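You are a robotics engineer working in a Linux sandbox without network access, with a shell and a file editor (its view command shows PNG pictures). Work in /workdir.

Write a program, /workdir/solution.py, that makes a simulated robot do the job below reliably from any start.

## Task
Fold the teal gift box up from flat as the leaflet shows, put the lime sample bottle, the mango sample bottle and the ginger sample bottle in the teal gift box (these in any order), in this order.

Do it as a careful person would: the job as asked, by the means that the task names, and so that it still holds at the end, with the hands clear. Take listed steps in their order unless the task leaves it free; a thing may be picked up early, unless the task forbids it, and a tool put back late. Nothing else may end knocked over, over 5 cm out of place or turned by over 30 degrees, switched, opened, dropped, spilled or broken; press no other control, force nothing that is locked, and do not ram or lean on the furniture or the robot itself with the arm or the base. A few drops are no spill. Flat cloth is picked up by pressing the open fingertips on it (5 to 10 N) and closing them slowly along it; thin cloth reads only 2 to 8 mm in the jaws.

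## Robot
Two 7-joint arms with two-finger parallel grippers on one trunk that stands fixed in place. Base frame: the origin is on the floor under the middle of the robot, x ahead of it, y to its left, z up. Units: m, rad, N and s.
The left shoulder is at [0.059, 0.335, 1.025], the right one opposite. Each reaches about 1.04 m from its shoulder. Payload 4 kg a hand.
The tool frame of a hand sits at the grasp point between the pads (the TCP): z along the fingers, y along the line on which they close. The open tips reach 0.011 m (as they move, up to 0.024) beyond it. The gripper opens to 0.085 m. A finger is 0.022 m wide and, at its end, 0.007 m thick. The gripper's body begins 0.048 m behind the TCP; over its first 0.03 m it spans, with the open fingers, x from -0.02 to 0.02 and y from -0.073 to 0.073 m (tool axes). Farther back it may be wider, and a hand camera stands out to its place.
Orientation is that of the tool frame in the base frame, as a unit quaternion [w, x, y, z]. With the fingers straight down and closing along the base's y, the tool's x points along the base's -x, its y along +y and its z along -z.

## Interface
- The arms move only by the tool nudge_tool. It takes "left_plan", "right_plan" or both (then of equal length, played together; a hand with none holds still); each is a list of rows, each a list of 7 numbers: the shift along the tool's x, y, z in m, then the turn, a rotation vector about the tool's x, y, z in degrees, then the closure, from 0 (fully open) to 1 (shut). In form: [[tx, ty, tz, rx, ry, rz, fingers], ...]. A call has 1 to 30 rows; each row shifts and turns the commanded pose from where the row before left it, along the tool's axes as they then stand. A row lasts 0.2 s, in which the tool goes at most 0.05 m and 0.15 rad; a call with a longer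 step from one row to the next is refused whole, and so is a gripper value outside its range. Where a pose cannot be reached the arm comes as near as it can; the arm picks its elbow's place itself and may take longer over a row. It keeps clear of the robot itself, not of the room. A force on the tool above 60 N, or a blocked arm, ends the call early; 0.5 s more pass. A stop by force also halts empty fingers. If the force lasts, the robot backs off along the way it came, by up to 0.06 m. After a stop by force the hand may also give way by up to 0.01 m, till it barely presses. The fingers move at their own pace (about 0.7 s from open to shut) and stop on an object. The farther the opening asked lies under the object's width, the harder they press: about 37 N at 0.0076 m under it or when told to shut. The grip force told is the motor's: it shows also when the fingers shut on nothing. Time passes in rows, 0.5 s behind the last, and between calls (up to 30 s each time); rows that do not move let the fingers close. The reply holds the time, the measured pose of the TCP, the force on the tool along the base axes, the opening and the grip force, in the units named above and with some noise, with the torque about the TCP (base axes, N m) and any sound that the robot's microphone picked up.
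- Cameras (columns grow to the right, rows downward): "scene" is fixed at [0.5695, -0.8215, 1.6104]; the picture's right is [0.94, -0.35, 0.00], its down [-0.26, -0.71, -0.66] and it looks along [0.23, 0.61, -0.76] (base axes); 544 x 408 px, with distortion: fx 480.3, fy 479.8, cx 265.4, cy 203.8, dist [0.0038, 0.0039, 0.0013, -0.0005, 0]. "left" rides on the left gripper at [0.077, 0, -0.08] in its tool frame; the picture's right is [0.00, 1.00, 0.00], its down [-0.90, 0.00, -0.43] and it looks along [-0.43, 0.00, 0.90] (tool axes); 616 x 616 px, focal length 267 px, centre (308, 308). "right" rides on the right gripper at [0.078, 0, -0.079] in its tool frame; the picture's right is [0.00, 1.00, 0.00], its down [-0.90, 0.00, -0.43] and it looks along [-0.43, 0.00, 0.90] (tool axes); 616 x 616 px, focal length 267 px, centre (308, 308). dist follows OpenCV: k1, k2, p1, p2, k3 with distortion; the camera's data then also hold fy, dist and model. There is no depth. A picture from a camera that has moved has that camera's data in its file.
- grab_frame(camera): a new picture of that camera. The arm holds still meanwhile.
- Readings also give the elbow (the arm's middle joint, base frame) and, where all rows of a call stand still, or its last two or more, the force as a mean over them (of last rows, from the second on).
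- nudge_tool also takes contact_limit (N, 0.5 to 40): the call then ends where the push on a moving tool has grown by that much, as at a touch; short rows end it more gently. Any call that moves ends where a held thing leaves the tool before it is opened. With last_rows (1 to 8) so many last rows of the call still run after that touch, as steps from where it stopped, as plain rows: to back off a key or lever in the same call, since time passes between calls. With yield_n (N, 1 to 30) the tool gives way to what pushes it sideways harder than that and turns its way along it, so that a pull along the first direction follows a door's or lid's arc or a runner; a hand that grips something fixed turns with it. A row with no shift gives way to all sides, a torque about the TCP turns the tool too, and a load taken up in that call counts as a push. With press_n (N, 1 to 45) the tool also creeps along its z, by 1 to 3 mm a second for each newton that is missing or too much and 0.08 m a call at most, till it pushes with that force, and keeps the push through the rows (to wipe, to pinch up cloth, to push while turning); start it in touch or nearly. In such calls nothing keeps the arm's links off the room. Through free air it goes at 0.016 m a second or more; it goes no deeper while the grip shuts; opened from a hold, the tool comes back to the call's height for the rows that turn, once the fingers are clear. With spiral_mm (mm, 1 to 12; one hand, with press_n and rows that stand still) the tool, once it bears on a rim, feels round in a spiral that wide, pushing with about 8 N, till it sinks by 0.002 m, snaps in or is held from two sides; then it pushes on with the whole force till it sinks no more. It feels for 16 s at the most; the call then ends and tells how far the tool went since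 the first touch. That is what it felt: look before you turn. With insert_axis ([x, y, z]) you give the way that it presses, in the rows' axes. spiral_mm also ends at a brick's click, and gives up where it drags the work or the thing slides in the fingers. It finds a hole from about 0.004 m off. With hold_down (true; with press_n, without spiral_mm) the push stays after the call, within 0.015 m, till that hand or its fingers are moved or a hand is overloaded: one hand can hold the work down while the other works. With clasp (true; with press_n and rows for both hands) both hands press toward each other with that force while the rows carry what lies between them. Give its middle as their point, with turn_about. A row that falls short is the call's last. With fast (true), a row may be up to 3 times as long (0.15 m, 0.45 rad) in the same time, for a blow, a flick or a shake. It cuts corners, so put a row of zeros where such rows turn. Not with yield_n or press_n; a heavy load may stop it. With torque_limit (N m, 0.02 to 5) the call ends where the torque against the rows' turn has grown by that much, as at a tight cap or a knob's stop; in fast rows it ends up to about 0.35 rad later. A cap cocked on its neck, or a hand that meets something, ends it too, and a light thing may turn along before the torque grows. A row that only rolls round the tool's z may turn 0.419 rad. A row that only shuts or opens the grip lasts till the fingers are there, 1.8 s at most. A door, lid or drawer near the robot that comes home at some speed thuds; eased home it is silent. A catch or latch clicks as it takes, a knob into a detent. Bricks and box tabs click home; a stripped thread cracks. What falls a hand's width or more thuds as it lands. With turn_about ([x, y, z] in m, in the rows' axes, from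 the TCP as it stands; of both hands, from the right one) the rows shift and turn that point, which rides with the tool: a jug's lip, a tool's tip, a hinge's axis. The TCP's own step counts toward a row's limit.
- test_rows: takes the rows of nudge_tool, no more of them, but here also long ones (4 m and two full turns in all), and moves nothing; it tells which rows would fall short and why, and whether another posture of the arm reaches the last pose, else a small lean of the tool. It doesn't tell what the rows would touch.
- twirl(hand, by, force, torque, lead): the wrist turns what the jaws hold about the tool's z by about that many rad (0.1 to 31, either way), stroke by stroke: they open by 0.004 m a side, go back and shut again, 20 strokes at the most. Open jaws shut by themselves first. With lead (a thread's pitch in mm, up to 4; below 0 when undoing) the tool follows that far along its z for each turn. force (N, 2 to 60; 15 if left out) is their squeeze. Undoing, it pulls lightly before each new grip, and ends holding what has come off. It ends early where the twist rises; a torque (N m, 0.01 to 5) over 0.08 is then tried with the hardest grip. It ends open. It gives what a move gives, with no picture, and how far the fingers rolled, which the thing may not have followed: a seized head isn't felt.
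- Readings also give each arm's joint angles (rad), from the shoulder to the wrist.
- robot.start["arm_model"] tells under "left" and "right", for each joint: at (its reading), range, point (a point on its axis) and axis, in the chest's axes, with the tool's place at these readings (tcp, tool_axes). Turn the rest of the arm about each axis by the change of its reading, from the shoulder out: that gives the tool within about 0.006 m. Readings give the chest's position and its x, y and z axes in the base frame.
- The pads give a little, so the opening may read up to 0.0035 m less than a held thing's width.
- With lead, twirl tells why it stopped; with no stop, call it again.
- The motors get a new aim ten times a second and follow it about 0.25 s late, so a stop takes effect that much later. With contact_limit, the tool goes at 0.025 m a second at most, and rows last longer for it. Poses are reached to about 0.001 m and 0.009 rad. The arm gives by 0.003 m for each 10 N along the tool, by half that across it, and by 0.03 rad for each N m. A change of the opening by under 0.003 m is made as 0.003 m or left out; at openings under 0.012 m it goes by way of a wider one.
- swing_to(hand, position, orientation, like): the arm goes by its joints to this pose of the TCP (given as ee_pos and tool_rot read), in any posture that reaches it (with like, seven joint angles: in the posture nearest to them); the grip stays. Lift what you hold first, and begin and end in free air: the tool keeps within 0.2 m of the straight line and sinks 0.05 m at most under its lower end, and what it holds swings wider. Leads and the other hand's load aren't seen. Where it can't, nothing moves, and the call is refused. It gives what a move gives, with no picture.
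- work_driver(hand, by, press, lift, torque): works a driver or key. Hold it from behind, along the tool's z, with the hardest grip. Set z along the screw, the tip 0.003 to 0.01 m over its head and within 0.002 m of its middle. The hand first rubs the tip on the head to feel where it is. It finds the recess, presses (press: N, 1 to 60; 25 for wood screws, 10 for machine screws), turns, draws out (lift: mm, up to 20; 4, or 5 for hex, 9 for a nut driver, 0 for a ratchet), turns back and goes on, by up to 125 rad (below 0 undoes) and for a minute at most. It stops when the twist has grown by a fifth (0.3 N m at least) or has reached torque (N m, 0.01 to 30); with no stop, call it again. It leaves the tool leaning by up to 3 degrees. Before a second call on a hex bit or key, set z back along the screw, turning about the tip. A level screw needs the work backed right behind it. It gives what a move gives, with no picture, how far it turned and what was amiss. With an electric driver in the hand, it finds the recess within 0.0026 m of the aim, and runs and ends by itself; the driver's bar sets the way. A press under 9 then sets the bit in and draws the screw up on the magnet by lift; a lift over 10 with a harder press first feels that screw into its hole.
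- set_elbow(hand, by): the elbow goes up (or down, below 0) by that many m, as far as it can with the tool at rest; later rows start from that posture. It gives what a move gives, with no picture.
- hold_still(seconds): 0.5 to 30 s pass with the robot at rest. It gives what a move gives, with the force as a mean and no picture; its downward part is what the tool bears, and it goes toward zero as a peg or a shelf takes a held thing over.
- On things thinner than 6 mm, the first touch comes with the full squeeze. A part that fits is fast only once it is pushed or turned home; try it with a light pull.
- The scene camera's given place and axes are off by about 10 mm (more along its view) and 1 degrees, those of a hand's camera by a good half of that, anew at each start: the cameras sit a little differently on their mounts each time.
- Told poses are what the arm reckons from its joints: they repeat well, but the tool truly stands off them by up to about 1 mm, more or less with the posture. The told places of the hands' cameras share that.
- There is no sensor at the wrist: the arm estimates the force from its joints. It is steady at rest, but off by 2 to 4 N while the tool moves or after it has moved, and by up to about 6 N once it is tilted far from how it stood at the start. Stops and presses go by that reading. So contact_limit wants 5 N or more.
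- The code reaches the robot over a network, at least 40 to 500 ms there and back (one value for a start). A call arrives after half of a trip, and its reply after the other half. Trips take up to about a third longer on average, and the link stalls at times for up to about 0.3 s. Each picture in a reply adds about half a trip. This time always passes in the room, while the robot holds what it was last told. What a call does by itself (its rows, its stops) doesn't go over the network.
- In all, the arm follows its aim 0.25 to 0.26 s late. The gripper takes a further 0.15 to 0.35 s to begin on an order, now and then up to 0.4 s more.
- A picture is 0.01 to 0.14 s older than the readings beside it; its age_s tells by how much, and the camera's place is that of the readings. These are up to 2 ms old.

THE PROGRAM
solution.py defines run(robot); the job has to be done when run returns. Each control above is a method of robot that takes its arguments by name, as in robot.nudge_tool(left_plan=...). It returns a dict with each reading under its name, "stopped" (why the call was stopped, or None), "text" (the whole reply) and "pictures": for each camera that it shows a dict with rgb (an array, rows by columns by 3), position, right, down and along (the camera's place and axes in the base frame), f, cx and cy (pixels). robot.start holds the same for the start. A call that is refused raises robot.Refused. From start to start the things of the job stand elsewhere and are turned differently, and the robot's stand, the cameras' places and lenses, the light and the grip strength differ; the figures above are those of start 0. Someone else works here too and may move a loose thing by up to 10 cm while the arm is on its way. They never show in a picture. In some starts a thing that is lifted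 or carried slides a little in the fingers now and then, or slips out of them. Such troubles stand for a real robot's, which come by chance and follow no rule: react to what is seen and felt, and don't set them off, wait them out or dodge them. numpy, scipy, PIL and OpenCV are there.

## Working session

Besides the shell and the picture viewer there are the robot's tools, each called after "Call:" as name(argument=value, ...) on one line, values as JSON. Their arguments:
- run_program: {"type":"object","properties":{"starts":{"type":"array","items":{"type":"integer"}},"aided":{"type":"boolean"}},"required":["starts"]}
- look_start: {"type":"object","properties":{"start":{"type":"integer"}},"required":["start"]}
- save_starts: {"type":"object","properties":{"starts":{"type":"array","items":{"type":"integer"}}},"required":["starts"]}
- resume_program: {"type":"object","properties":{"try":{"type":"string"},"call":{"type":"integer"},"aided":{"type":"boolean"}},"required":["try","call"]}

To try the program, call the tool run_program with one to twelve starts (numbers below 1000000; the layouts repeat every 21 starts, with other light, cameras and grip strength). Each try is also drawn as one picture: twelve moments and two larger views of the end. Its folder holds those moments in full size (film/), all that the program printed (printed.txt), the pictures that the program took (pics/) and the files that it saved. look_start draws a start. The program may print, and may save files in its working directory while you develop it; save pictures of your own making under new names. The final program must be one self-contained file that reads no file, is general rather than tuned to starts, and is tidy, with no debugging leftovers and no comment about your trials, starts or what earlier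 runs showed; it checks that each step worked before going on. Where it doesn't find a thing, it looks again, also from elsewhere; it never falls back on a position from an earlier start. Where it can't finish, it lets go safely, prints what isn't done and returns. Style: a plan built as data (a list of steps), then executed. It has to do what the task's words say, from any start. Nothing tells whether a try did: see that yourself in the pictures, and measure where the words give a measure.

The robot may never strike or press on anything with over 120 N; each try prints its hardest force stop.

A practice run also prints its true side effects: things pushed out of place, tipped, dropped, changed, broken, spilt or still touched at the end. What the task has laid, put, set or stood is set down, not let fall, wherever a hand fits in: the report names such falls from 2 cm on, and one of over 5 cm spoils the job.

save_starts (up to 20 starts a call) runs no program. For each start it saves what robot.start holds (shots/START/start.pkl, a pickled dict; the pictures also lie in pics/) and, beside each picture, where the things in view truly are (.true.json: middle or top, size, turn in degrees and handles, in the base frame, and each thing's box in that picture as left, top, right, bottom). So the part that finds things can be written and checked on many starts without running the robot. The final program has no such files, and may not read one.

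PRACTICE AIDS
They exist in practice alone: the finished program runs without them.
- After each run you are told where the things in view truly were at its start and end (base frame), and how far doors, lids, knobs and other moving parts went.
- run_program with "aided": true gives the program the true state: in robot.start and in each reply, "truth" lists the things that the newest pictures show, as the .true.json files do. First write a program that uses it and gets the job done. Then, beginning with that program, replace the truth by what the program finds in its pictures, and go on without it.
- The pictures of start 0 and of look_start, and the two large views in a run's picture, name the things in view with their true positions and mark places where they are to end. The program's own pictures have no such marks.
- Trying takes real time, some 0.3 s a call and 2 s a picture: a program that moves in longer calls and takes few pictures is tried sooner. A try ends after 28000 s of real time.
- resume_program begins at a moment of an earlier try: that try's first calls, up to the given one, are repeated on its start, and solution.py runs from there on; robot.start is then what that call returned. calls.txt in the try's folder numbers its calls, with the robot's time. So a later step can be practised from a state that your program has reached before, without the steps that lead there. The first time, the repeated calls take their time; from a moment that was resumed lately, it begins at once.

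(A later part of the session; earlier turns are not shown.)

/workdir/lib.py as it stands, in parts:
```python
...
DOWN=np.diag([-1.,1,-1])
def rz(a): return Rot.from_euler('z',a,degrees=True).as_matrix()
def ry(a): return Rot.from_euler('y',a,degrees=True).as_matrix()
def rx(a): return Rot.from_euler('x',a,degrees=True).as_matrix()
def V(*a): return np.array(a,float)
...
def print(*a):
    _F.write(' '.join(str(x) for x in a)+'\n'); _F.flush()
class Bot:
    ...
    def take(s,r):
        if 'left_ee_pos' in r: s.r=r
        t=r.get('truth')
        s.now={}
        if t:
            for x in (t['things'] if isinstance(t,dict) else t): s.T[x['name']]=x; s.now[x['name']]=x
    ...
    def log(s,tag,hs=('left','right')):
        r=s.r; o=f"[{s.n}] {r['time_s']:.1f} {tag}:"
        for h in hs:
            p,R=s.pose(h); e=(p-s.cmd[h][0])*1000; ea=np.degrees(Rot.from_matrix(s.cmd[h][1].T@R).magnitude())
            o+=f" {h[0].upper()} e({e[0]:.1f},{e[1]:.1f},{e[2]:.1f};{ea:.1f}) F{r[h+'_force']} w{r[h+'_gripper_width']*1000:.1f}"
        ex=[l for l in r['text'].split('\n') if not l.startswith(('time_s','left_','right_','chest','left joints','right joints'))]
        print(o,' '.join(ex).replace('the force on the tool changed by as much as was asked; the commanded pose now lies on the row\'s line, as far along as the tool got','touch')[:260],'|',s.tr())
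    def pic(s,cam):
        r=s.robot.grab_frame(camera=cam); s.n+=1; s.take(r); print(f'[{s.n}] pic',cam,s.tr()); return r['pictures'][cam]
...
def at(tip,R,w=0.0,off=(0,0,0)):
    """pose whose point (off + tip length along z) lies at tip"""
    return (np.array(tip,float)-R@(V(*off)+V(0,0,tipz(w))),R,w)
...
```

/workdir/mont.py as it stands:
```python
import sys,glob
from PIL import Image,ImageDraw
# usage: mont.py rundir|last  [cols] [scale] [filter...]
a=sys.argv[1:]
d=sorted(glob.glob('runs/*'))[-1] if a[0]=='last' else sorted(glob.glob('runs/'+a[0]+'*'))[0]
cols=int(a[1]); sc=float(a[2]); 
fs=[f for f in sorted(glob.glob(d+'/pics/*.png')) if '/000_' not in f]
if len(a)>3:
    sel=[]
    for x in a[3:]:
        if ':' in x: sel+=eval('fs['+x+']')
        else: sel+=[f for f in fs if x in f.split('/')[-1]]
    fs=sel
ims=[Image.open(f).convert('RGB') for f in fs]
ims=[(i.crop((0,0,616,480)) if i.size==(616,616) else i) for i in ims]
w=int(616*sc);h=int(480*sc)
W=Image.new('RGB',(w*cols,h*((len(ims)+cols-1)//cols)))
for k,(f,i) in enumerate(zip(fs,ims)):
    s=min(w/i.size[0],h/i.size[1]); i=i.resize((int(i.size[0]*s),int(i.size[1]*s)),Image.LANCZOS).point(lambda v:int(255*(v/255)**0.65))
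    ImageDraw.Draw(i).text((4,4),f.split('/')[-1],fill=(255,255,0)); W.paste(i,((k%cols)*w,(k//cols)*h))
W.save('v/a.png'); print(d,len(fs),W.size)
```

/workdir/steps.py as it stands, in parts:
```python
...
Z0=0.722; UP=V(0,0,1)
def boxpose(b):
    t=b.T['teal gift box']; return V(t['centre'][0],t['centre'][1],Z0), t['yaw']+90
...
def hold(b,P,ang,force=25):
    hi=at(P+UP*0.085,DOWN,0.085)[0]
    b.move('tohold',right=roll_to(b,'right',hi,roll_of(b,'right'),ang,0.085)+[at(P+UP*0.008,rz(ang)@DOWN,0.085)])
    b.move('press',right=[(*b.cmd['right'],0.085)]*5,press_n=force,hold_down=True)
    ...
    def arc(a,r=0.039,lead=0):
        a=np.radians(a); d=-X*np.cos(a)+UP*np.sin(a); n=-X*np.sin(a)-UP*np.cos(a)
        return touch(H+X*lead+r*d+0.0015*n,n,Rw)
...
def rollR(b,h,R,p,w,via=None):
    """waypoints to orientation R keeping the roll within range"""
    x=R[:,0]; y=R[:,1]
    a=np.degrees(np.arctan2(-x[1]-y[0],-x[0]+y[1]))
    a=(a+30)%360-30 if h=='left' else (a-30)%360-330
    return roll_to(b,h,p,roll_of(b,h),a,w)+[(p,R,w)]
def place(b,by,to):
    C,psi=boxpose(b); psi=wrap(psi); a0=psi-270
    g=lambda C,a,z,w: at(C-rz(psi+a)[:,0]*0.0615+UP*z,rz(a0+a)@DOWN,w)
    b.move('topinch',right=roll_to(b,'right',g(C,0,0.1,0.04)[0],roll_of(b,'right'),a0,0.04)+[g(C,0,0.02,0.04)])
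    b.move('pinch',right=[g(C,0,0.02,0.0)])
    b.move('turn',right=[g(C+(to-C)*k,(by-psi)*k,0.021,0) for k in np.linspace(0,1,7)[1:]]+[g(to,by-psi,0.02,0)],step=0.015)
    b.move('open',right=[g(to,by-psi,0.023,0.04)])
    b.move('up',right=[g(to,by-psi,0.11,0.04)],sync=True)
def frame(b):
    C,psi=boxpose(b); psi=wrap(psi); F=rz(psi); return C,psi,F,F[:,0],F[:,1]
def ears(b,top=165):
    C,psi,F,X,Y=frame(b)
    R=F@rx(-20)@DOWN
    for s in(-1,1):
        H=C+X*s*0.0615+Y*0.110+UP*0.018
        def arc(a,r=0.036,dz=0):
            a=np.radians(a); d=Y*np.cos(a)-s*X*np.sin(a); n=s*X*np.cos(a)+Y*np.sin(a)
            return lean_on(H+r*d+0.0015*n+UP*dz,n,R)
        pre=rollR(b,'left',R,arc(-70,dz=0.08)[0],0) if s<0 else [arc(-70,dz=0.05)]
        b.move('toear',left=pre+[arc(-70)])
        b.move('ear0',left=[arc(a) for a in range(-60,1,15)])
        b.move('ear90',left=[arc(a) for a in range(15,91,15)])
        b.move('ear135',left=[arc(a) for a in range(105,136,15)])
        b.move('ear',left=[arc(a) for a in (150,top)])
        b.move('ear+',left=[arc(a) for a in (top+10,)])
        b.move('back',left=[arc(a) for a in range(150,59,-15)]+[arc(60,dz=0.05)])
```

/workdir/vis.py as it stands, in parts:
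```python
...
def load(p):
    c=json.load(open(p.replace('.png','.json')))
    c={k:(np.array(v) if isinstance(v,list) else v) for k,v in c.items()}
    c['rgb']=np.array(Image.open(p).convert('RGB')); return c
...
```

Call:
resume_program(try="runs/013_start0", call=36, aided=true)

```text
start 0: the program ran to its end; ended at 141 s after 25 calls; force stops 0; side effects: gift tray is still touched; picture: runs/014_start0/film.png
truly, at the start (base frame, m): teal gift box middle [0.675, -0.165, 0.723], turned -90.0 degrees; lime sample bottle middle [0.672, 0.194, 0.768], turned -5.0 degrees; teal gift box inside top [0.679, -0.165, 0.725], turned -90.0 degrees; mango sample bottle middle [0.768, 0.238, 0.768], turned 52.0 degrees; ginger sample bottle middle [0.791, -0.437, 0.768], turned 42.0 degrees; teal gift box front wall middle [0.589, -0.165, 0.723], turned to 0.0 degrees (shut 90.0, open 0.0); teal gift box right front ear middle [0.591, -0.302, 0.723], turned to 0.0 degrees (shut 90.0, open 0.0); teal gift box right outer wall middle [0.675, -0.303, 0.723], turned to 0.0 degrees (shut 90.0, open 0.0); teal gift box right wall top middle [0.675, -0.33, 0.723], turned to 0.0 degrees (shut 90.0, open 0.0); teal gift box right inner wall middle [0.675, -0.357, 0.723], turned to 0.0 degrees (shut 90.0, open 0.0); teal gift box left front ear middle [0.591, -0.028, 0.723], turned to 0.0 degrees (shut 90.0, open 0.0); teal gift box left inner wall middle [0.675, 0.026, 0.723], turned to 0.0 degrees (shut 90.0, open 0.0); bamboo board middle [0.73, -0.165, 0.722], turned -90.0 degrees; teal gift box left outer wall middle [0.675, -0.028, 0.723], turned to 0.0 degrees (shut 90.0, open 0.0); teal gift box left wall top middle [0.675, 0.0, 0.723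], turned to 0.0 degrees (shut 90.0, open 0.0); teal gift box back wall middle [0.761, -0.165, 0.723], turned to 0.0 degrees (shut 90.0, open 0.0)
truly, at the end (base frame, m): teal gift box middle [0.612, -0.166, 0.723], turned 120.0 degrees; lime sample bottle middle [0.673, 0.194, 0.768], turned -5.0 degrees; teal gift box inside top [0.608, -0.168, 0.725], turned 120.0 degrees; mango sample bottle middle [0.769, 0.238, 0.768], turned 52.0 degrees; ginger sample bottle middle [0.791, -0.437, 0.768], turned 42.0 degrees; teal gift box front wall middle [0.666, -0.135, 0.748], turned to 86.9 degrees (shut 90.0, open 0.0); teal gift box back wall middle [0.557, -0.197, 0.748], turned to 87.6 degrees (shut 90.0, open 0.0); teal gift box left outer wall middle [0.68, -0.286, 0.724], turned to 0.2 degrees (shut 90.0, open 0.0); bamboo board middle [0.731, -0.165, 0.722], turned -90.0 degrees; teal gift box left front ear middle [0.745, -0.243, 0.745], turned to -34.1 degrees (shut 90.0, open 0.0); teal gift box left back ear middle [0.609, -0.32, 0.746], turned to -35.2 degrees (shut 90.0, open 0.0); teal gift box left wall top middle [0.693, -0.31, 0.724], turned to -0.0 degrees (shut 90.0, open 0.0); teal gift box left inner wall middle [0.707, -0.333, 0.724], turned to -0.0 degrees (shut 90.0, open 0.0); teal gift box right outer wall middle [0.543, -0.047, 0.724], turned to 0.1 degrees (shut 90.0, open 0.0); teal gift box right back ear middle [0.478, -0.091, 0.746], turned to -35.2 degrees (shut 90.0, open 0.0); teal gift box right front ear middle [0.614, -0.013, 0.745], turned to -34.1 degrees (shut 90.0, open 0.0)
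truly, parts that move: teal gift box front wall turns from 90 (shut) to 0 (open) degrees: 0 at the start, 0 to 158.9 on the way, 86.9 at the end; teal gift box right front ear turns from 90 (shut) to 0 (open) degrees: 0 at the start, -71.2 to 0 on the way, -34.1 at the end; teal gift box right outer wall turns from 90 (shut) to 0 (open) degrees: 0 at the start, 0 to 0.3 on the way, 0.1 at the end; teal gift box right wall top turns from 90 (shut) to 0 (open) degrees: 0 at the start, 0 to 0 on the way, -0 at the end; teal gift box right inner wall turns from 90 (shut) to 0 (open) degrees: 0 at the start, 0 to 0 on the way, -0 at the end; teal gift box left front ear turns from 90 (shut) to 0 (open) degrees: 0 at the start, -71.2 to 0 on the way, -34.1 at the end; teal gift box left inner wall turns from 90 (shut) to 0 (open) degrees: 0 at the start, 0 to 0 on the way, -0 at the end; teal gift box left outer wall turns from 90 (shut) to 0 (open) degrees: 0 at the start, 0 to 0.4 on the way, 0.2 at the end
```

```bash
cd /workdir && ./lg 260 && python3 mont.py last 2 1.0 -2:
```

```text
11:49:29
runs/014_start0
[1] pic scene (630,-167,723 y181 t0) F=87 B=88 rfe=-34 rbe=-35 lfe=-34 lbe=-35 
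[2] 92.8 park: L e(-0.4,-0.3,0.1;0.3) F[0.7, 0.9, 1.8] w0.0  | (630,-167,723 y181 t0) F=87 B=88 rfe=-34 rbe=-35 lfe=-34 lbe=-35 
[3] 96.5 topinch: R e(-0.3,0.1,0.7;0.3) F[-0.7, 0.9, 0.6] w40.5  | (630,-167,723 y181 t0) F=87 B=88 rfe=-34 rbe=-35 lfe=-34 lbe=-35 
[4] 98.3 pinch: R e(-0.9,0.2,0.8;0.3) F[-0.6, 1.0, -0.3] w2.8  | (629,-167,724 y181 t0) F=87 B=90 rfe=-34 rbe=-35 lfe=-34 lbe=-35 
[5] 100.6 turn: R e(-0.7,0.8,1.2;0.4) F[1.1, 2.3, 0.0] w2.8  | (609,-167,724 y210 t1) F=87 B=90 rfe=-34 rbe=-35 lfe=-34 lbe=-35 
[6] 102.2 open: R e(-0.5,0.6,0.7;0.5) F[0.8, 2.3, -1.8] w40.0  | (610,-167,723 y210 t0) F=87 B=88 rfe=-34 rbe=-35 lfe=-34 lbe=-35 
[7] 103.7 up: R e(-0.1,-0.3,1.2;0.4) F[0.5, 0.8, -0.1] w40.0  | (610,-167,723 y210 t0) F=87 B=88 rfe=-34 rbe=-35 lfe=-34 lbe=-35 
[8] 107.8 tohold: R e(-0.1,0.5,0.6;0.3) F[-1.2, 0.2, 1.0] w85.1  | (610,-167,723 y210 t0) F=87 B=88 rfe=-34 rbe=-35 lfe=-34 lbe=-35 
[9] 109.8 press: R e(0.2,0.1,-5.8;0.2) F[-8.0, -1.8, 24.8] w85.6  | (610,-167,723 y210 t0) F=87 B=88 rfe=-34 rbe=-35 lfe=-34 lbe=-35 
[10] 113.4 toear: L e(-2.3,116.4,126.8;64.7) F[-0.3, 0.2, -0.6] w0.0 left hand out of reach, approached as far as the arm can: row 12 (row 12: joint 7 at its end (1 is at the shoulder); short by 0.012 m and 0.105 rad) | (610,-167,723 y210 t0) F=87 B=88 rbe=-35
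[11] 115.3 ear0: L e(-39.7,98.0,138.1;64.7) F[0.3, 0.1, -0.9] w0.0  | (610,-167,723 y210 t0) F=87 B=88 rfe=-34 rbe=-35 lfe=-34 lbe=-35 
[12] 117.4 ear90: L e(-70.4,147.0,128.9;64.7) F[-3.4, 0.5, 0.0] w0.0  | (611,-167,723 y210 t0) F=87 B=88 rfe=-34 rbe=-35 lfe=-34 lbe=-35 
[13] 118.9 ear135: L e(-69.6,169.6,123.7;64.7) F[0.2, -0.6, 0.8] w0.0 left hand out of reach, approached as far as the arm can: row 3 (row 3: joint 6, 7 at its end (1 is at the shoulder); short by 0.01 m and 0.0 rad) | (611,-167,723 y210 t0) F=87 B=88 rbe=-35 
[14] 120.0 ear: L e(-64.2,189.1,123.1;65.1) F[-0.9, -0.9, 1.2] w0.0 left hand out of reach, approached as far as the arm can: row 1 (row 1: joint 6, 7 at its end (1 is at the shoulder); short by 0.007 m and 0.0 rad) | (611,-167,723 y210 t0) F=87 B=88 rbe=-35 l
[15] 121.3 ear+: L e(-57.9,188.6,121.6;65.6) F[0.5, 2.6, 2.1] w0.0  | (611,-167,723 y210 t0) F=87 B=88 rbe=-35 lfe=-34 lbe=-35 
[16] 124.8 back: L e(-75.6,135.8,140.0;65.1) F[0.1, 0.2, 0.0] w0.0  | (611,-167,723 y210 t0) F=87 B=88 rfe=-34 rbe=-35 lfe=-34 lbe=-35 
[17] 126.5 toear: L e(-192.9,194.1,182.8;65.5) F[-0.8, 0.2, 3.2] w0.0 left hand out of reach, approached as far as the arm can: row 4 (row 4: joint 6, 7 at its end (1 is at the shoulder); short by 0.036 m and 0.0 rad) | (611,-167,723 y210 t0) F=87 B=88 rfe=-34
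[18] 128.4 ear0: L e(-185.2,150.6,194.6;65.5) F[1.6, 1.4, 1.3] w0.0  | (611,-167,723 y210 t0) F=87 B=88 rfe=-34 rbe=-35 lfe=-34 lbe=-35 
[19] 131.3 ear90: L e(-128.5,151.3,185.8;65.5) F[-1.7, -2.5, 0.9] w0.0  | (611,-166,723 y210 t0) F=87 B=88 rfe=-34 rbe=-35 lfe=-34 lbe=-35 
[20] 133.6 ear135: L e(-119.0,173.6,177.3;65.5) F[-0.2, 0.5, 2.7] w0.0  | (611,-166,723 y210 t0) F=87 B=88 rfe=-34 rbe=-35 lfe=-34 lbe=-35 
[21] 135.4 ear: L e(-139.0,180.9,177.2;65.5) F[-1.0, 1.8, 1.6] w0.0 left hand out of reach, approached as far as the arm can: row 1 (row 1: joint 6, 7 at its end (1 is at the shoulder); short by 0.011 m and 0.0 rad) | (611,-166,723 y210 t0) F=87 B=88 rfe=-34 r
[22] 136.7 ear+: L e(-144.9,186.8,175.8;66.0) F[-1.3, 0.0, 1.0] w0.0  | (611,-166,723 y210 t0) F=87 B=88 rfe=-34 rbe=-35 lfe=-34 lbe=-35 
[23] 139.4 back: L e(-147.1,125.6,195.2;65.5) F[1.4, -0.6, 1.7] w0.0  | (612,-166,723 y210 t0) F=87 B=88 rfe=-34 rbe=-35 lfe=-34 lbe=-35 
[24] pic left (612,-166,723 y210 t0) F=87 B=88 rfe=-34 rbe=-35 lfe=-34 lbe=-35 
[25] pic scene (612,-166,723 y210 t0) F=87 B=88 rfe=-34 rbe=-35 lfe=-34 lbe=-35 
runs/014_start0 2 (1232, 480)
```

View /workdir/v/a.png

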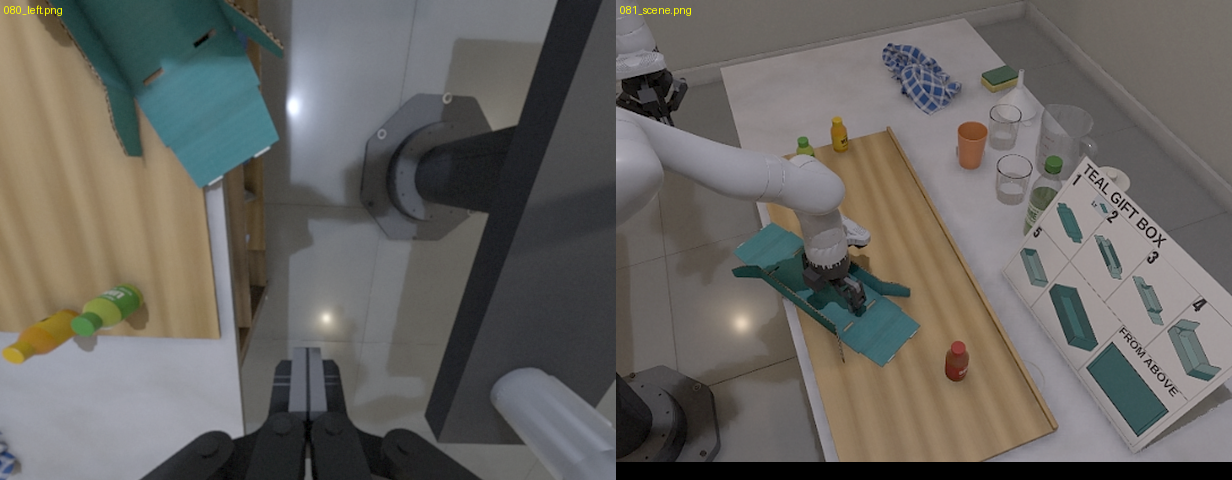

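```bash
cd /workdir && python3 - <<'E'
import pickle,numpy as np
s=pickle.load(open('shots/0/start.pkl','rb'))
print([k for k in s])
import pprint
am=s['arm_model']
for h in am:
    print(h)
    pprint.pprint(am[h],width=200,compact=True)
for i in range(20):
    s=pickle.load(open(f'shots/{i}/start.pkl','rb'))
    print(i,s['left_ee_pos'],s['left_joint angles'],s['right_ee_pos'],s['right_joint angles'],s['chest position'])
E
ls runs/014_start0 | head -20
```

```text
['stopped', 'text', 'time_s', 'left_ee_pos', 'left_tool_rot', 'left_force', 'left_torque', 'left_gripper_width', 'left_grip_force', 'left_joint angles', 'left_elbow', 'right_ee_pos', 'right_tool_rot', 'right_force', 'right_torque', 'right_gripper_width', 'right_grip_force', 'right_joint angles', 'right_elbow', 'chest position', 'chest axes', 'pictures', 'arm_model']
left
{'at': [-0.16546, 0.46181, -0.70668, 1.37549, 0.29758, 1.4111, 2.60595],
 'axis': [[0.0, 0.0, -1.0], [-0.1647, 0.9863, 0.0], [0.4394, 0.0734, 0.8953], [0.4481, 0.8459, -0.2893], [0.849, -0.504, -0.1587], [0.5105, 0.8599, 0.0002], [0.0004, 0.0, -1.0]],
 'point': [[0.06, 0.33, -0.1284], [0.0591, 0.3353, 0.0], [0.1505, 0.357, 0.1883], [0.2401, 0.3671, 0.3785], [0.4142, 0.2566, 0.3473], [0.5041, 0.2031, 0.3305], [0.504, 0.203, 0.163]],
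 'range': [[-3.05433, 3.05433], [-2.19911, 2.19911], [-3.05433, 3.05433], [0.03491, 2.53073], [-3.05433, 3.05433], [-2.04204, 2.04204], [-3.05433, 3.05433]],
 'slides': [False, False, False, False, False, False, False],
 'tcp': [0.5041, 0.203, 0.021],
 'tool_axes': [[-1.0, 0.0002, -0.0004], [0.0002, 1.0, 0.0], [0.0004, 0.0, -1.0]]}
right
{'at': [-0.35971, 0.48189, -0.92223, 1.457, 0.38502, 1.39103, 2.56494],
 'axis': [[0.0, 0.0, 1.0], [0.3519, 0.936, 0.0], [-0.4338, 0.1631, -0.8861], [-0.4484, 0.8139, 0.3693], [-0.8257, -0.5355, 0.1775], [-0.5441, 0.839, -0.0003], [-0.0013, -0.0005, 1.0]],
 'point': [[0.06, -0.33, -0.1284], [0.0581, -0.335, 0.0], [0.1471, -0.3753, 0.1864], [0.2355, -0.4044, 0.3752], [0.4048, -0.2876, 0.3406], [0.4921, -0.2308, 0.3218], [0.4923, -0.2305, 0.1543]],
 'range': [[-3.05433, 3.05433], [-2.19911, 2.19911], [-3.05433, 3.05433], [0.03491, 2.53073], [-3.05433, 3.05433], [-2.04204, 2.04204], [-3.05433, 3.05433]],
 'slides': [False, False, False, False, False, False, False],
 'tcp': [0.4924, -0.2305, 0.0123],
 'tool_axes': [[-1.0, 0.0013, -0.0013], [0.0013, 1.0, 0.0005], [0.0013, 0.0005, -1.0]]}
0 [0.5041, 0.2029, 1.0458] [-0.166, 0.463, -0.707, 1.375, 0.298, 1.412, 2.606] [0.4922, -0.2307, 1.037] [-0.36, 0.482, -0.922, 1.457, 0.386, 1.391, 2.566] [0.0001, 0.0001, 1.0248]
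1 [0.5092, 0.19, 0.9668] [-0.098, 0.529, -0.627, 1.522, 0.325, 1.196, 2.559] [0.4639, -0.2837, 1.0602] [-0.719, 0.599, -1.428, 1.513, 0.592, 1.538, 2.438] [-0.0001, 0.0, 1.025]
2 [0.4913, 0.2317, 0.9822] [-0.419, 0.581, -1.035, 1.58, 0.517, 1.279, 2.445] [0.5028, -0.2047, 0.9809] [-0.267, 0.564, -0.876, 1.525, 0.445, 1.264, 2.475] [-0.0001, -0.0001, 1.0247]
3 [0.518, 0.322, 0.9724] [-0.579, 0.607, -0.983, 1.55, 0.522, 1.264, 2.662] [0.5215, -0.1531, 1.0312] [0.0, 0.534, -0.632, 1.293, 0.311, 1.41, 2.527] [0.0001, 0.0, 1.0248]
4 [0.531, 0.1151, 0.9894] [0.112, 0.604, -0.56, 1.299, 0.316, 1.326, 2.475] [0.4623, -0.2869, 1.0205] [-0.738, 0.688, -1.485, 1.616, 0.688, 1.482, 2.344] [0.0, 0.0, 1.0249]
5 [0.4559, 0.0622, 0.9882] [0.344, 0.48, -0.389, 1.459, 0.185, 1.239, 2.389] [0.4852, -0.3976, 1.0528] [0.494, 0.382, 0.958, 1.508, -0.314, 1.412, -2.663] [-0.0, 0.0, 1.0249]
6 [0.4824, 0.2524, 1.006] [-0.284, 0.401, -0.665, 1.581, 0.257, 1.246, 2.716] [0.4891, -0.2367, 1.0374] [-0.511, 0.625, -1.276, 1.466, 0.597, 1.485, 2.382] [-0.0, -0.0, 1.0248]
7 [0.5204, 0.1532, 0.9703] [-0.051, 0.6, -0.705, 1.426, 0.394, 1.262, 2.454] [0.5476, -0.3058, 0.9837] [-0.522, 0.693, -1.047, 1.417, 0.6, 1.37, 2.601] [-0.0, 0.0001, 1.0249]
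8 [0.4858, 0.2434, 1.0265] [-0.278, 0.403, -0.698, 1.517, 0.264, 1.316, 2.695] [0.5065, -0.1968, 1.013] [-0.246, 0.546, -0.883, 1.438, 0.424, 1.354, 2.487] [0.0003, -0.0001, 1.0248]
9 [0.499, 0.2147, 1.0009] [-0.216, 0.483, -0.728, 1.508, 0.328, 1.276, 2.59] [0.5002, -0.2133, 0.9817] [-0.29, 0.55, -0.873, 1.541, 0.435, 1.253, 2.494] [0.0003, 0.0, 1.0249]
10 [0.5103, 0.1862, 0.9938] [-0.07, 0.503, -0.597, 1.461, 0.286, 1.267, 2.587] [0.4939, -0.2273, 1.0533] [-0.454, 0.59, -1.208, 1.405, 0.548, 1.511, 2.419] [-0.0, 0.0, 1.0248]
11 [0.5228, 0.1481, 0.9865] [0.068, 0.548, -0.508, 1.386, 0.267, 1.276, 2.55] [0.4825, -0.2486, 1.0096] [-0.424, 0.478, -0.93, 1.562, 0.393, 1.302, 2.583] [-0.0, -0.0001, 1.0248]
12 [0.516, 0.1709, 1.0269] [-0.033, 0.503, -0.607, 1.347, 0.284, 1.377, 2.571] [0.4774, -0.2604, 1.0051] [-0.469, 0.468, -0.948, 1.599, 0.394, 1.279, 2.599] [-0.0001, 0.0, 1.0248]
13 [0.3242, 0.5572, 1.0593] [-0.545, 0.098, 0.188, 1.714, -0.017, 1.332, -2.403] [0.5603, -0.2822, 0.9607] [-0.469, 0.773, -1.089, 1.405, 0.684, 1.368, 2.506] [-0.0, 0.0, 1.0248]
14 [0.5079, 0.1925, 0.9956] [-0.222, 0.562, -0.853, 1.466, 0.428, 1.311, 2.475] [0.4653, -0.281, 1.0419] [-0.712, 0.639, -1.447, 1.553, 0.635, 1.51, 2.391] [0.0, -0.0001, 1.0248]
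15 [0.4166, 0.6417, 1.0333] [-0.405, 0.426, 0.494, 1.396, -0.201, 1.37, -2.241] [0.497, -0.2207, 1.0443] [-0.401, 0.56, -1.1, 1.414, 0.497, 1.463, 2.454] [-0.0, 0.0, 1.0247]
16 [0.5048, 0.2024, 0.9712] [-0.218, 0.552, -0.791, 1.538, 0.408, 1.222, 2.503] [0.4865, -0.2432, 1.0279] [-0.468, 0.524, -1.07, 1.506, 0.464, 1.386, 2.51] [0.0, 0.0, 1.0246]
17 [0.4022, 0.6578, 0.9739] [-0.726, 0.449, 0.063, 1.515, -0.03, 1.178, -2.347] [0.4988, -0.2149, 0.9786] [-0.293, 0.548, -0.869, 1.553, 0.435, 1.243, 2.496] [0.0001, 0.0001, 1.0247]
18 [0.4474, 0.1088, 1.0647] [0.223, 0.361, -0.433, 1.389, 0.152, 1.422, 2.487] [0.4925, -0.2293, 1.0468] [-0.473, 0.604, -1.232, 1.428, 0.567, 1.499, 2.402] [-0.0, 0.0, 1.0249]
19 [0.5263, 0.1353, 1.0184] [0.016, 0.579, -0.679, 1.281, 0.358, 1.401, 2.471] [0.4749, -0.2636, 1.0642] [-0.618, 0.576, -1.332, 1.459, 0.559, 1.538, 2.45] [0.0001, -0.0001, 1.0248]
calls.txt
film
film.png
log.txt
pics
printed.txt
solution.py
```

```bash
cd /workdir && cat > kin.py <<'E'
import pickle,numpy as np
from scipy.spatial.transform import Rotation as Rot
AM=pickle.load(open('/workdir/shots/0/start.pkl','rb'))['arm_model']; CH=np.array([0,0,1.0248])
def fk(h,q):
    m=AM[h]; R=np.eye(3); t=np.zeros(3); A=[];P=[]
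    for a,p,q0,qi in zip(m['axis'],m['point'],m['at'],q):
        a=np.array(a)/np.linalg.norm(a); p=np.array(p)
        A.append(R@a); P.append(R@p+t)
        Ri=Rot.from_rotvec(a*(qi-q0)).as_matrix(); t=t+R@(p-Ri@p); R=R@Ri
    tcp=R@np.array(m['tcp'])+t; Rt=R@np.array(m['tool_axes']).T
    J=np.array([np.r_[np.cross(a,tcp-p),a] for a,p in zip(A,P)]).T
    return tcp+CH,Rt,J,np.array(P)+CH
def lim(h): return np.array(AM[h]['range'])
def ik(h,p,R,q,it=100,pull=None):
    q=np.array(q,float); L=lim(h)
    for i in range(it):
        p0,R0,J,_=fk(h,q); e=np.r_[p-p0,Rot.from_matrix(R@R0.T).as_rotvec()]
        Jp=J.T@np.linalg.inv(J@J.T+1e-5*np.eye(6)); d=Jp@e
        if pull is not None: d+=(np.eye(7)-Jp@J)@(np.array(pull)-q)*0.3
        n=np.abs(d).max(); d*=min(1,0.2/max(n,1e-9)); q=np.clip(q+d,L[:,0],L[:,1])
        if n<1e-4: break
    return q,np.linalg.norm(e[:3])+0.1*np.linalg.norm(e[3:])
def margin(h,q): L=lim(h); return np.minimum(q-L[:,0],L[:,1]-q)
def sols(h,p,R,n=40,seed=0):
    rng=np.random.default_rng(seed); L=lim(h); out=[]
    for i in range(n):
        q,e=ik(h,p,R,rng.uniform(L[:,0],L[:,1])*0.8,pull=None)
        if e<1e-3: out.append(q)
    return out
def follow(h,q,poses):
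    Q=[]
    for p,R,*_ in poses:
        q,e=ik(h,p,R,q); Q.append(np.r_[q,e])
    return np.array(Q)
E
python3 - <<'E'
s=open('/workdir/lib.py').read()
s=s.replace("""w{r[h+'_gripper_width']*1000:.1f}\"""","""w{r[h+'_gripper_width']*1000:.1f} q[{' '.join(f'{x:.1f}' for x in r[h+'_joint angles'])}]\"""")
s=s.replace("""            if r['stopped'] or 'press_n'""","""            if 'out of reach' in r['text']: raise RuntimeError('reach')
            if r['stopped'] or 'press_n'""")
s=s.replace("    def still(s,","""    def swing(s,h,p,R,like):
        x,y,z,w=Rot.from_matrix(R).as_quat()
        r=s.robot.swing_to(hand=h,position=[float(v) for v in p],orientation=[float(v) for v in(w,x,y,z)],like=[float(v) for v in like]); s.n+=1; s.take(r)
        s.cmd[h]=(np.array(p,float),R); s.log('swing',(h,)); return r
    def still(s,""")
open('/workdir/lib.py','w').write(s)
E
cat > t1.py <<'E'
import os; os.chdir('/tmp')
import sys; sys.path.insert(0,'/workdir')
import builtins
from lib import V,rx,ry,rz,DOWN,at,np
from kin import *
P=builtins.print
np.set_printoptions(precision=2,suppress=True,linewidth=200)
def show(h,poses,q0,tag):
    q,e=ik(h,*poses[0][:2],q0,pull=q0,it=300)
    Q=follow(h,q,poses); P(tag); 
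    for r in Q[[0,len(Q)//3,2*len(Q)//3,-1]]: P('  ',r,'elbow',fk(h,r[:7])[3][3])
    P('   margin',np.min([margin(h,r[:7]) for r in Q],0))
for cy in(-0.215,-0.05):
    C=V(0.623,cy,0.722); 
    for yaw in(-15,-30):
        Rw=rz(yaw)@ry(-58)@rz(180)@DOWN
        poses=[at(C+V(-0.0615-0.039*np.cos(a),0,0.039*np.sin(a)),Rw) for a in np.radians(range(-10,181,10))]
        show('left',poses,[0.3,0.6,0,2.0,0,0.3,-0.5],f'long {cy} {yaw}')
    F=rz(30); C=V(0.61,cy,0.722); X,Y=F[:,0],F[:,1]
    for roll in (0,180):
        poses=[at(C+Y*u+V(0,0,z),F@rx(-t)@rz(roll)@DOWN) for u,z,t in[(0.16,0.1,20),(0.16,0.02,20),(0.07,0.02,20),(0.23,0.1,40),(0.23,-0.02,58),(0.2,0,58),(0.16,0.07,45),(0.11,0.09,30),(0.08,0.05,20),(0.11,0.02,0)]]
        show('left',poses,[0.3,0.6,0,2.0,0,1,2.5-np.radians(roll+30)],f'end {cy} {roll}')
E
python3 t1.py
```

```text
long -0.215 -15
   [ 1.74  1.45  0.99  1.59 -0.52 -0.04 -0.9   0.  ] elbow [-0.   -0.08  1.07]
   [ 1.71  1.36  0.99  1.61 -0.47 -0.03 -0.86  0.  ] elbow [ 0.01 -0.08  1.11]
   [ 1.6   1.35  0.96  1.53 -0.43 -0.04 -0.83  0.  ] elbow [ 0.06 -0.08  1.11]
   [ 1.55  1.42  0.94  1.47 -0.45 -0.06 -0.84  0.  ] elbow [ 0.08 -0.09  1.08]
   margin [1.31 0.75 2.07 0.92 2.54 1.98 2.15]
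long -0.215 -30
   [ 1.3   1.17  0.33  1.76 -0.56 -0.65 -0.17  0.  ] elbow [ 0.17 -0.04  1.19]
   [ 1.28  1.09  0.35  1.77 -0.54 -0.59 -0.14  0.  ] elbow [ 0.17 -0.03  1.22]
   [ 1.19  1.1   0.35  1.69 -0.46 -0.54 -0.14  0.  ] elbow [ 0.21 -0.02  1.21]
   [ 1.14  1.18  0.33  1.62 -0.43 -0.56 -0.15  0.  ] elbow [ 0.23 -0.02  1.18]
   margin [1.75 1.02 2.7  0.75 2.49 1.39 2.89]
end -0.215 0
   [ 0.53  0.73 -0.18  1.56 -0.03  0.54  2.    0.  ] elbow [0.3  0.19 1.34]
   [ 0.01  0.73 -0.63  2.11  0.03 -0.18  2.2   0.  ] elbow [0.34 0.33 1.34]
   [ 0.1   0.9  -0.61  1.99  0.   -0.3   2.26  0.  ] elbow [0.39 0.3  1.29]
   [ 0.77  1.13  0.08  0.85 -0.08  1.16  1.92  0.  ] elbow [0.34 0.07 1.2 ]
   margin [2.29 0.86 2.43 0.33 2.61 0.89 0.67]
end -0.215 180
   [ 0.53  0.73 -0.18  1.56 -0.03  0.54 -1.14  0.  ] elbow [0.3  0.19 1.34]
   [ 0.01  0.73 -0.63  2.11  0.03 -0.18 -0.94  0.  ] elbow [0.34 0.33 1.34]
   [ 0.1   0.9  -0.61  1.99  0.   -0.3  -0.88  0.  ] elbow [0.39 0.3  1.29]
   [ 0.77  1.13  0.08  0.85 -0.08  1.16 -1.22  0.  ] elbow [0.34 0.07 1.2 ]
   margin [2.29 0.86 2.43 0.33 2.61 0.89 1.83]
long -0.05 -15
   [ 1.24  1.15  0.3   2.09 -0.66 -0.88 -0.31  0.  ] elbow [ 0.19 -0.03  1.2 ]
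   [ 1.23  1.05  0.33  2.1  -0.64 -0.81 -0.26  0.  ] elbow [ 0.19 -0.01  1.23]
   [ 1.14  1.05  0.35  2.02 -0.56 -0.75 -0.24  0.  ] elbow [0.22 0.   1.23]
   [ 1.09  1.14  0.34  1.95 -0.53 -0.77 -0.26  0.  ] elbow [ 0.24 -0.01  1.2 ]
   margin [1.81 1.05 2.7  0.43 2.39 1.17 2.75]
long -0.05 -30
   [ 0.94  1.14  0.15  2.2  -0.25 -1.16 -0.21  0.  ] elbow [0.29 0.02 1.2 ]
   [ 0.92  1.03  0.16  2.21 -0.21 -1.06 -0.19  0.  ] elbow [0.28 0.05 1.24]
   [ 0.85  1.02  0.19  2.11 -0.13 -0.96 -0.18  0.  ] elbow [0.3  0.06 1.24]
   [ 0.81  1.11  0.18  2.03 -0.1  -0.98 -0.19  0.  ] elbow [0.32 0.06 1.21]
   margin [2.11 1.06 2.87 0.31 2.81 0.89 2.85]
end -0.05 0
   [ 0.09  0.62 -0.35  1.84 -0.05  0.44  2.31  0.  ] elbow [0.3  0.31 1.37]
   [-0.64  0.81 -0.9   2.23  0.08 -0.03  2.58  0.  ] elbow [0.3  0.52 1.32]
   [-0.48  0.98 -0.86  2.16  0.03 -0.21  2.64  0.  ] elbow [0.36 0.5  1.26]
   [ 0.55  0.91  0.05  1.37 -0.06  0.86  2.14  0.  ] elbow [0.35 0.16 1.28]
   margin [2.2  0.69 2.16 0.31 2.55 1.18 0.2 ]
end -0.05 180
   [ 0.09  0.62 -0.35  1.84 -0.05  0.44 -0.83  0.  ] elbow [0.3  0.31 1.37]
   [-0.64  0.81 -0.9   2.23  0.08 -0.03 -0.56  0.  ] elbow [0.3  0.52 1.32]
   [-0.48  0.98 -0.86  2.16  0.03 -0.21 -0.5   0.  ] elbow [0.36 0.5  1.26]
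   [ 0.55  0.91  0.05  1.37 -0.06  0.86 -1.    0.  ] elbow [0.35 0.16 1.28]
   margin [2.2  0.69 2.15 0.31 2.56 1.18 2.05]
```

```bash
cd /workdir && python3 - <<'E'
s=open('steps.py').read()
s=s.replace("R=F@rx(-20)@DOWN\n","R=F@rx(-20)@rz(180)@DOWN\n")
s=s.replace("""        pre=rollR(b,'left',R,arc(-70,dz=0.08)[0],0) if s<0 else [arc(-70,dz=0.05)]
""","""        if s<0: b.swing('left',*arc(-70,dz=0.14)[:2],[0.3,0.7,-0.25,1.7,0,0.5,-1.0])
        pre=[arc(-70,dz=0.05)]
""")
open('steps.py','w').write(s)
E
cat > solution.py <<'E'
import sys; sys.path.insert(0,'/workdir')
from steps import *
def run(robot):
    b=Bot(robot)
    b.pic('scene')
    b.log('start')
    b.swing('left',V(0.46,0.15,0.95),rz(210)@DOWN,[0.3,0.7,-0.25,1.7,0,1.0,-1.0])
    C,_=boxpose(b)
    place(b,30,V(0.61,C[1],Z0))
    C,psi,F,X,Y=frame(b)
    hold(b,C-Y*0.045,psi-180)
    ears(b)
    b.pic('left')
    b.pic('scene')
E
```

```text
(no output)
```

Call:
resume_program(try="runs/013_start0", call=36, aided=true)

```text
start 0: the program ran to its end; ended at 146 s after 26 calls; force stops 0; side effects: gift tray is still touched; picture: runs/015_start0/film.png
truly, at the start (base frame, m): teal gift box middle [0.675, -0.165, 0.723], turned -90.0 degrees; lime sample bottle middle [0.672, 0.194, 0.768], turned -5.0 degrees; teal gift box inside top [0.679, -0.165, 0.725], turned -90.0 degrees; mango sample bottle middle [0.768, 0.238, 0.768], turned 52.0 degrees; ginger sample bottle middle [0.791, -0.437, 0.768], turned 42.0 degrees; teal gift box front wall middle [0.589, -0.165, 0.723], turned to 0.0 degrees (shut 90.0, open 0.0); teal gift box right front ear middle [0.591, -0.302, 0.723], turned to 0.0 degrees (shut 90.0, open 0.0); teal gift box right outer wall middle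 [0.675, -0.303, 0.723], turned to 0.0 degrees (shut 90.0, open 0.0); teal gift box right wall top middle [0.675, -0.33, 0.723], turned to 0.0 degrees (shut 90.0, open 0.0); teal gift box right inner wall middle [0.675, -0.357, 0.723], turned to 0.0 degrees (shut 90.0, open 0.0); teal gift box left front ear middle [0.591, -0.028, 0.723], turned to 0.0 degrees (shut 90.0, open 0.0); teal gift box left inner wall middle [0.675, 0.026, 0.723], turned to 0.0 degrees (shut 90.0, open 0.0); bamboo board middle [0.73, -0.165, 0.722], turned -90.0 degrees; teal gift box left outer wall middle [0.675, -0.028, 0.723], turned to 0.0 degrees (shut 90.0, open 0.0); teal gift box left wall top middle [0.675, 0.0, 0.723], turned to 0.0 degrees (shut 90.0, open 0.0); teal gift box back wall middle [0.761, -0.165, 0.723], turned to 0.0 degrees (shut 90.0, open 0.0)
truly, at the end (base frame, m): teal gift box middle [0.612, -0.167, 0.723], turned 120.0 degrees; lime sample bottle middle [0.673, 0.194, 0.768], turned -5.0 degrees; teal gift box inside top [0.609, -0.169, 0.725], turned 120.0 degrees; mango sample bottle middle [0.769, 0.238, 0.768], turned 52.0 degrees; ginger sample bottle middle [0.791, -0.437, 0.768], turned 42.0 degrees; teal gift box right front ear middle [0.59, -0.052, 0.75], turned to 88.5 degrees (shut 90.0, open 0.0); teal gift box back wall middle [0.556, -0.199, 0.747], turned to 81.1 degrees (shut 90.0, open 0.0); teal gift box front wall middle [0.669, -0.134, 0.747], turned to 80.8 degrees (shut 90.0, open 0.0); teal gift box left outer wall middle [0.681, -0.286, 0.724], turned to 0.2 degrees (shut 90.0, open 0.0); teal gift box right outer wall middle [0.543, -0.048, 0.724], turned to 0.1 degrees (shut 90.0, open 0.0); teal gift box right wall top middle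 [0.53, -0.024, 0.724], turned to -0.0 degrees (shut 90.0, open 0.0); teal gift box right back ear middle [0.524, -0.091, 0.75], turned to 90.1 degrees (shut 90.0, open 0.0); teal gift box right inner wall middle [0.516, -0.001, 0.724], turned to -0.0 degrees (shut 90.0, open 0.0); bamboo board middle [0.731, -0.165, 0.722], turned -90.0 degrees; teal gift box left back ear middle [0.608, -0.321, 0.744], turned to -35.2 degrees (shut 90.0, open 0.0); teal gift box left front ear middle [0.747, -0.241, 0.744], turned to -34.0 degrees (shut 90.0, open 0.0)
truly, parts that move: teal gift box front wall turns from 90 (shut) to 0 (open) degrees: 0 at the start, 0 to 87 on the way, 80.8 at the end; teal gift box right front ear turns from 90 (shut) to 0 (open) degrees: 0 at the start, -34.1 to 169.9 on the way, 88.5 at the end; teal gift box right outer wall turns from 90 (shut) to 0 (open) degrees: 0 at the start, 0 to 0.2 on the way, 0.1 at the end; teal gift box right wall top turns from 90 (shut) to 0 (open) degrees: 0 at the start, 0 to 0 on the way, -0 at the end; teal gift box right inner wall turns from 90 (shut) to 0 (open) degrees: 0 at the start, 0 to 0 on the way, -0 at the end; teal gift box left front ear turns from 90 (shut) to 0 (open) degrees: 0 at the start, -34.1 to 0 on the way, -34 at the end; teal gift box left inner wall turns from 90 (shut) to 0 (open) degrees: 0 at the start, 0 to 0 on the way, -0 at the end; teal gift box left outer wall turns from 90 (shut) to 0 (open) degrees: 0 at the start, 0 to 0.3 on the way, 0.2 at the end
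```

```bash
cd /workdir && ./lg 260 && python3 mont.py last 2 1.0 -2:
```

```text
11:53:29
runs/015_start0
[1] pic scene (630,-167,723 y181 t0) F=87 B=88 rfe=-34 rbe=-35 lfe=-34 lbe=-35 
[1] 88.0 start: L e(0.0,0.0,0.0;0.0) F[0.3, 2.5, -2.4] w0.0 q[0.9 0.7 -0.3 2.5 -0.9 -1.2 0.0] R e(0.0,0.0,0.0;0.0) F[0.3, 2.2, -0.5] w85.1 q[0.2 0.9 -0.1 1.1 0.1 1.1 -0.3] taken | (630,-167,723 y181 t0) F=87 B=88 rfe=-34 rbe=-35 lfe=-34 lbe=-35 
[2] 96.6 swing: L e(-0.4,-0.4,0.2;0.2) F[1.3, 2.8, 1.6] w0.0 q[0.1 0.4 -0.5 1.7 0.2 1.1 -1.2]  | (630,-167,723 y181 t0) F=87 B=88 rfe=-34 rbe=-35 lfe=-34 lbe=-35 
[3] 100.5 topinch: R e(-0.0,0.1,-0.0;0.3) F[1.3, 1.3, -0.8] w40.5 q[0.4 0.9 0.2 1.5 -0.3 0.8 -1.6]  | (630,-167,723 y181 t0) F=87 B=88 rfe=-34 rbe=-35 lfe=-34 lbe=-35 
[4] 102.1 pinch: R e(0.1,0.1,0.9;0.2) F[1.7, 1.0, -1.4] w2.8 q[0.4 0.9 0.2 1.5 -0.3 0.8 -1.6]  | (630,-167,723 y181 t0) F=87 B=90 rfe=-34 rbe=-35 lfe=-34 lbe=-35 
[5] 104.4 turn: R e(0.4,0.7,1.1;0.2) F[-1.1, 0.5, 0.8] w2.8 q[0.3 0.8 0.1 1.6 -0.1 0.7 -1.2]  | (610,-167,724 y210 t0) F=87 B=90 rfe=-34 rbe=-35 lfe=-34 lbe=-35 
[6] 106.0 open: R e(0.3,0.1,0.4;0.2) F[-1.5, 1.1, 0.2] w40.0 q[0.3 0.8 0.1 1.6 -0.1 0.7 -1.2]  | (610,-167,723 y210 t0) F=87 B=88 rfe=-34 rbe=-35 lfe=-34 lbe=-35 
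[7] 107.7 up: R e(0.2,0.5,1.4;0.2) F[0.1, 1.1, -3.8] w40.0 q[0.3 0.7 0.1 1.5 -0.1 0.9 -1.2]  | (610,-167,723 y210 t0) F=87 B=88 rfe=-34 rbe=-35 lfe=-34 lbe=-35 
[8] 111.9 tohold: R e(-0.7,0.1,-0.0;0.5) F[0.8, -1.0, -0.7] w85.1 q[0.1 1.0 -0.3 1.3 0.3 0.9 0.1]  | (610,-167,723 y210 t0) F=87 B=88 rfe=-34 rbe=-35 lfe=-34 lbe=-35 
[9] 113.8 press: R e(0.3,-0.2,-5.8;0.1) F[-6.8, -2.9, 24.6] w85.6 q[0.1 1.0 -0.3 1.3 0.3 0.9 0.1]  | (611,-167,723 y210 t0) F=87 B=88 rfe=-34 rbe=-35 lfe=-34 lbe=-35 
[10] 116.5 swing: L e(-0.2,0.1,0.0;0.3) F[-1.5, 0.0, 1.1] w0.0 q[0.7 0.6 -0.1 1.6 -0.0 0.6 -1.3]  | (611,-167,723 y210 t0) F=87 B=88 rfe=-34 rbe=-35 lfe=-34 lbe=-35 
[11] 118.4 toear: L e(-1.0,0.0,0.0;0.3) F[1.6, -0.9, 1.4] w0.0 q[0.7 0.8 -0.1 1.7 -0.0 0.3 -1.3]  | (611,-167,723 y210 t0) F=87 B=88 rbe=-35 lfe=-34 lbe=-35 
[12] 120.3 ear0: L e(-0.9,0.1,0.3;0.3) F[-0.9, -1.8, 1.0] w0.0 q[0.6 0.8 -0.2 1.8 -0.0 0.2 -1.2]  | (611,-167,723 y210 t0) F=87 B=88 rbe=1 lfe=-34 lbe=-35 
[13] 122.5 ear90: L e(-0.3,0.3,0.5;0.3) F[-0.8, 2.2, 0.8] w0.0 q[0.5 0.9 -0.2 1.6 0.0 0.4 -1.1]  | (611,-167,723 y210 t0) F=87 B=88 rfe=-34 rbe=91 lfe=-34 lbe=-35 
[14] 124.1 ear135: L e(-0.3,0.9,0.3;0.3) F[-0.2, 0.8, 2.9] w0.0 q[0.6 0.9 -0.2 1.5 -0.0 0.4 -1.2]  | (611,-167,723 y210 t0) F=87 B=86 rfe=-34 rbe=130 lfe=-34 lbe=-35 
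[15] 125.4 ear: L e(-0.7,-0.0,-0.4;0.2) F[1.5, 1.3, -0.5] w0.0 q[0.6 0.9 -0.1 1.5 -0.0 0.4 -1.2]  | (611,-167,723 y210 t0) F=87 B=83 rbe=162 lfe=-34 lbe=-35 
[16] 126.6 ear+: L e(-0.9,0.4,0.0;0.2) F[0.0, 2.6, 2.2] w0.0 q[0.6 0.9 -0.1 1.5 -0.0 0.4 -1.2]  | (611,-167,723 y210 t0) F=87 B=81 rbe=171 lfe=-34 lbe=-35 
[17] 130.0 back: L e(0.5,0.6,-0.7;0.3) F[0.1, 1.7, -0.4] w0.0 q[0.5 0.8 -0.2 1.7 0.0 0.4 -1.2]  | (611,-167,723 y210 t0) F=87 B=81 rbe=90 lfe=-34 lbe=-35 
[18] 132.3 toear: L e(0.3,0.6,-0.4;0.3) F[-0.2, 0.8, -1.3] w0.0 q[0.3 1.0 -0.2 1.3 0.0 0.6 -1.0]  | (612,-167,723 y210 t0) F=87 B=81 rfe=-34 lfe=-34 lbe=-35 
[19] 135.0 ear0: L e(0.1,0.3,0.1;0.1) F[0.8, 0.6, -0.3] w0.0 q[0.3 0.9 -0.3 1.5 0.0 0.4 -1.0]  | (612,-167,723 y210 t0) F=87 B=81 rfe=4 lfe=-34 lbe=-35 
[20] 137.8 ear90: L e(-0.0,0.4,0.0;0.1) F[-0.7, 1.0, 0.1] w0.0 q[0.4 0.9 -0.2 1.5 0.0 0.4 -1.1]  | (612,-167,723 y210 t0) F=87 B=81 rfe=91 rbe=90 lfe=-34 lbe=-35 
[21] 139.4 ear135: L e(0.3,0.1,0.6;0.2) F[-0.7, 0.0, 1.6] w0.0 q[0.5 0.9 -0.2 1.4 0.0 0.5 -1.1]  | (612,-167,723 y210 t0) F=85 B=81 rfe=130 rbe=90 lfe=-34 lbe=-35 
[22] 140.7 ear: L e(0.2,0.6,0.6;0.1) F[-1.4, 0.5, 0.3] w0.0 q[0.5 1.0 -0.2 1.3 0.0 0.5 -1.1]  | (612,-167,723 y210 t0) F=82 B=81 rfe=159 rbe=90 lfe=-34 lbe=-35 
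[23] 141.8 ear+: L e(0.3,0.9,0.1;0.1) F[-0.8, -0.9, 1.2] w0.0 q[0.4 1.0 -0.2 1.3 0.0 0.5 -1.1]  | (612,-167,723 y210 t0) F=81 B=81 rfe=170 rbe=90 lfe=-34 lbe=-35 
[24] 144.5 back: L e(0.2,0.9,0.3;0.1) F[-1.5, 1.0, -0.7] w0.0 q[0.4 0.8 -0.2 1.5 -0.0 0.5 -1.0]  | (612,-167,723 y210 t0) F=81 B=81 rfe=88 rbe=90 lfe=-34 lbe=-35 
[25] pic left (612,-167,723 y210 t0) F=81 B=81 rfe=88 rbe=90 lfe=-34 lbe=-35 
[26] pic scene (612,-167,723 y210 t0) F=81 B=81 rfe=88 rbe=90 lfe=-34 lbe=-35 
runs/015_start0 2 (1232, 480)
```

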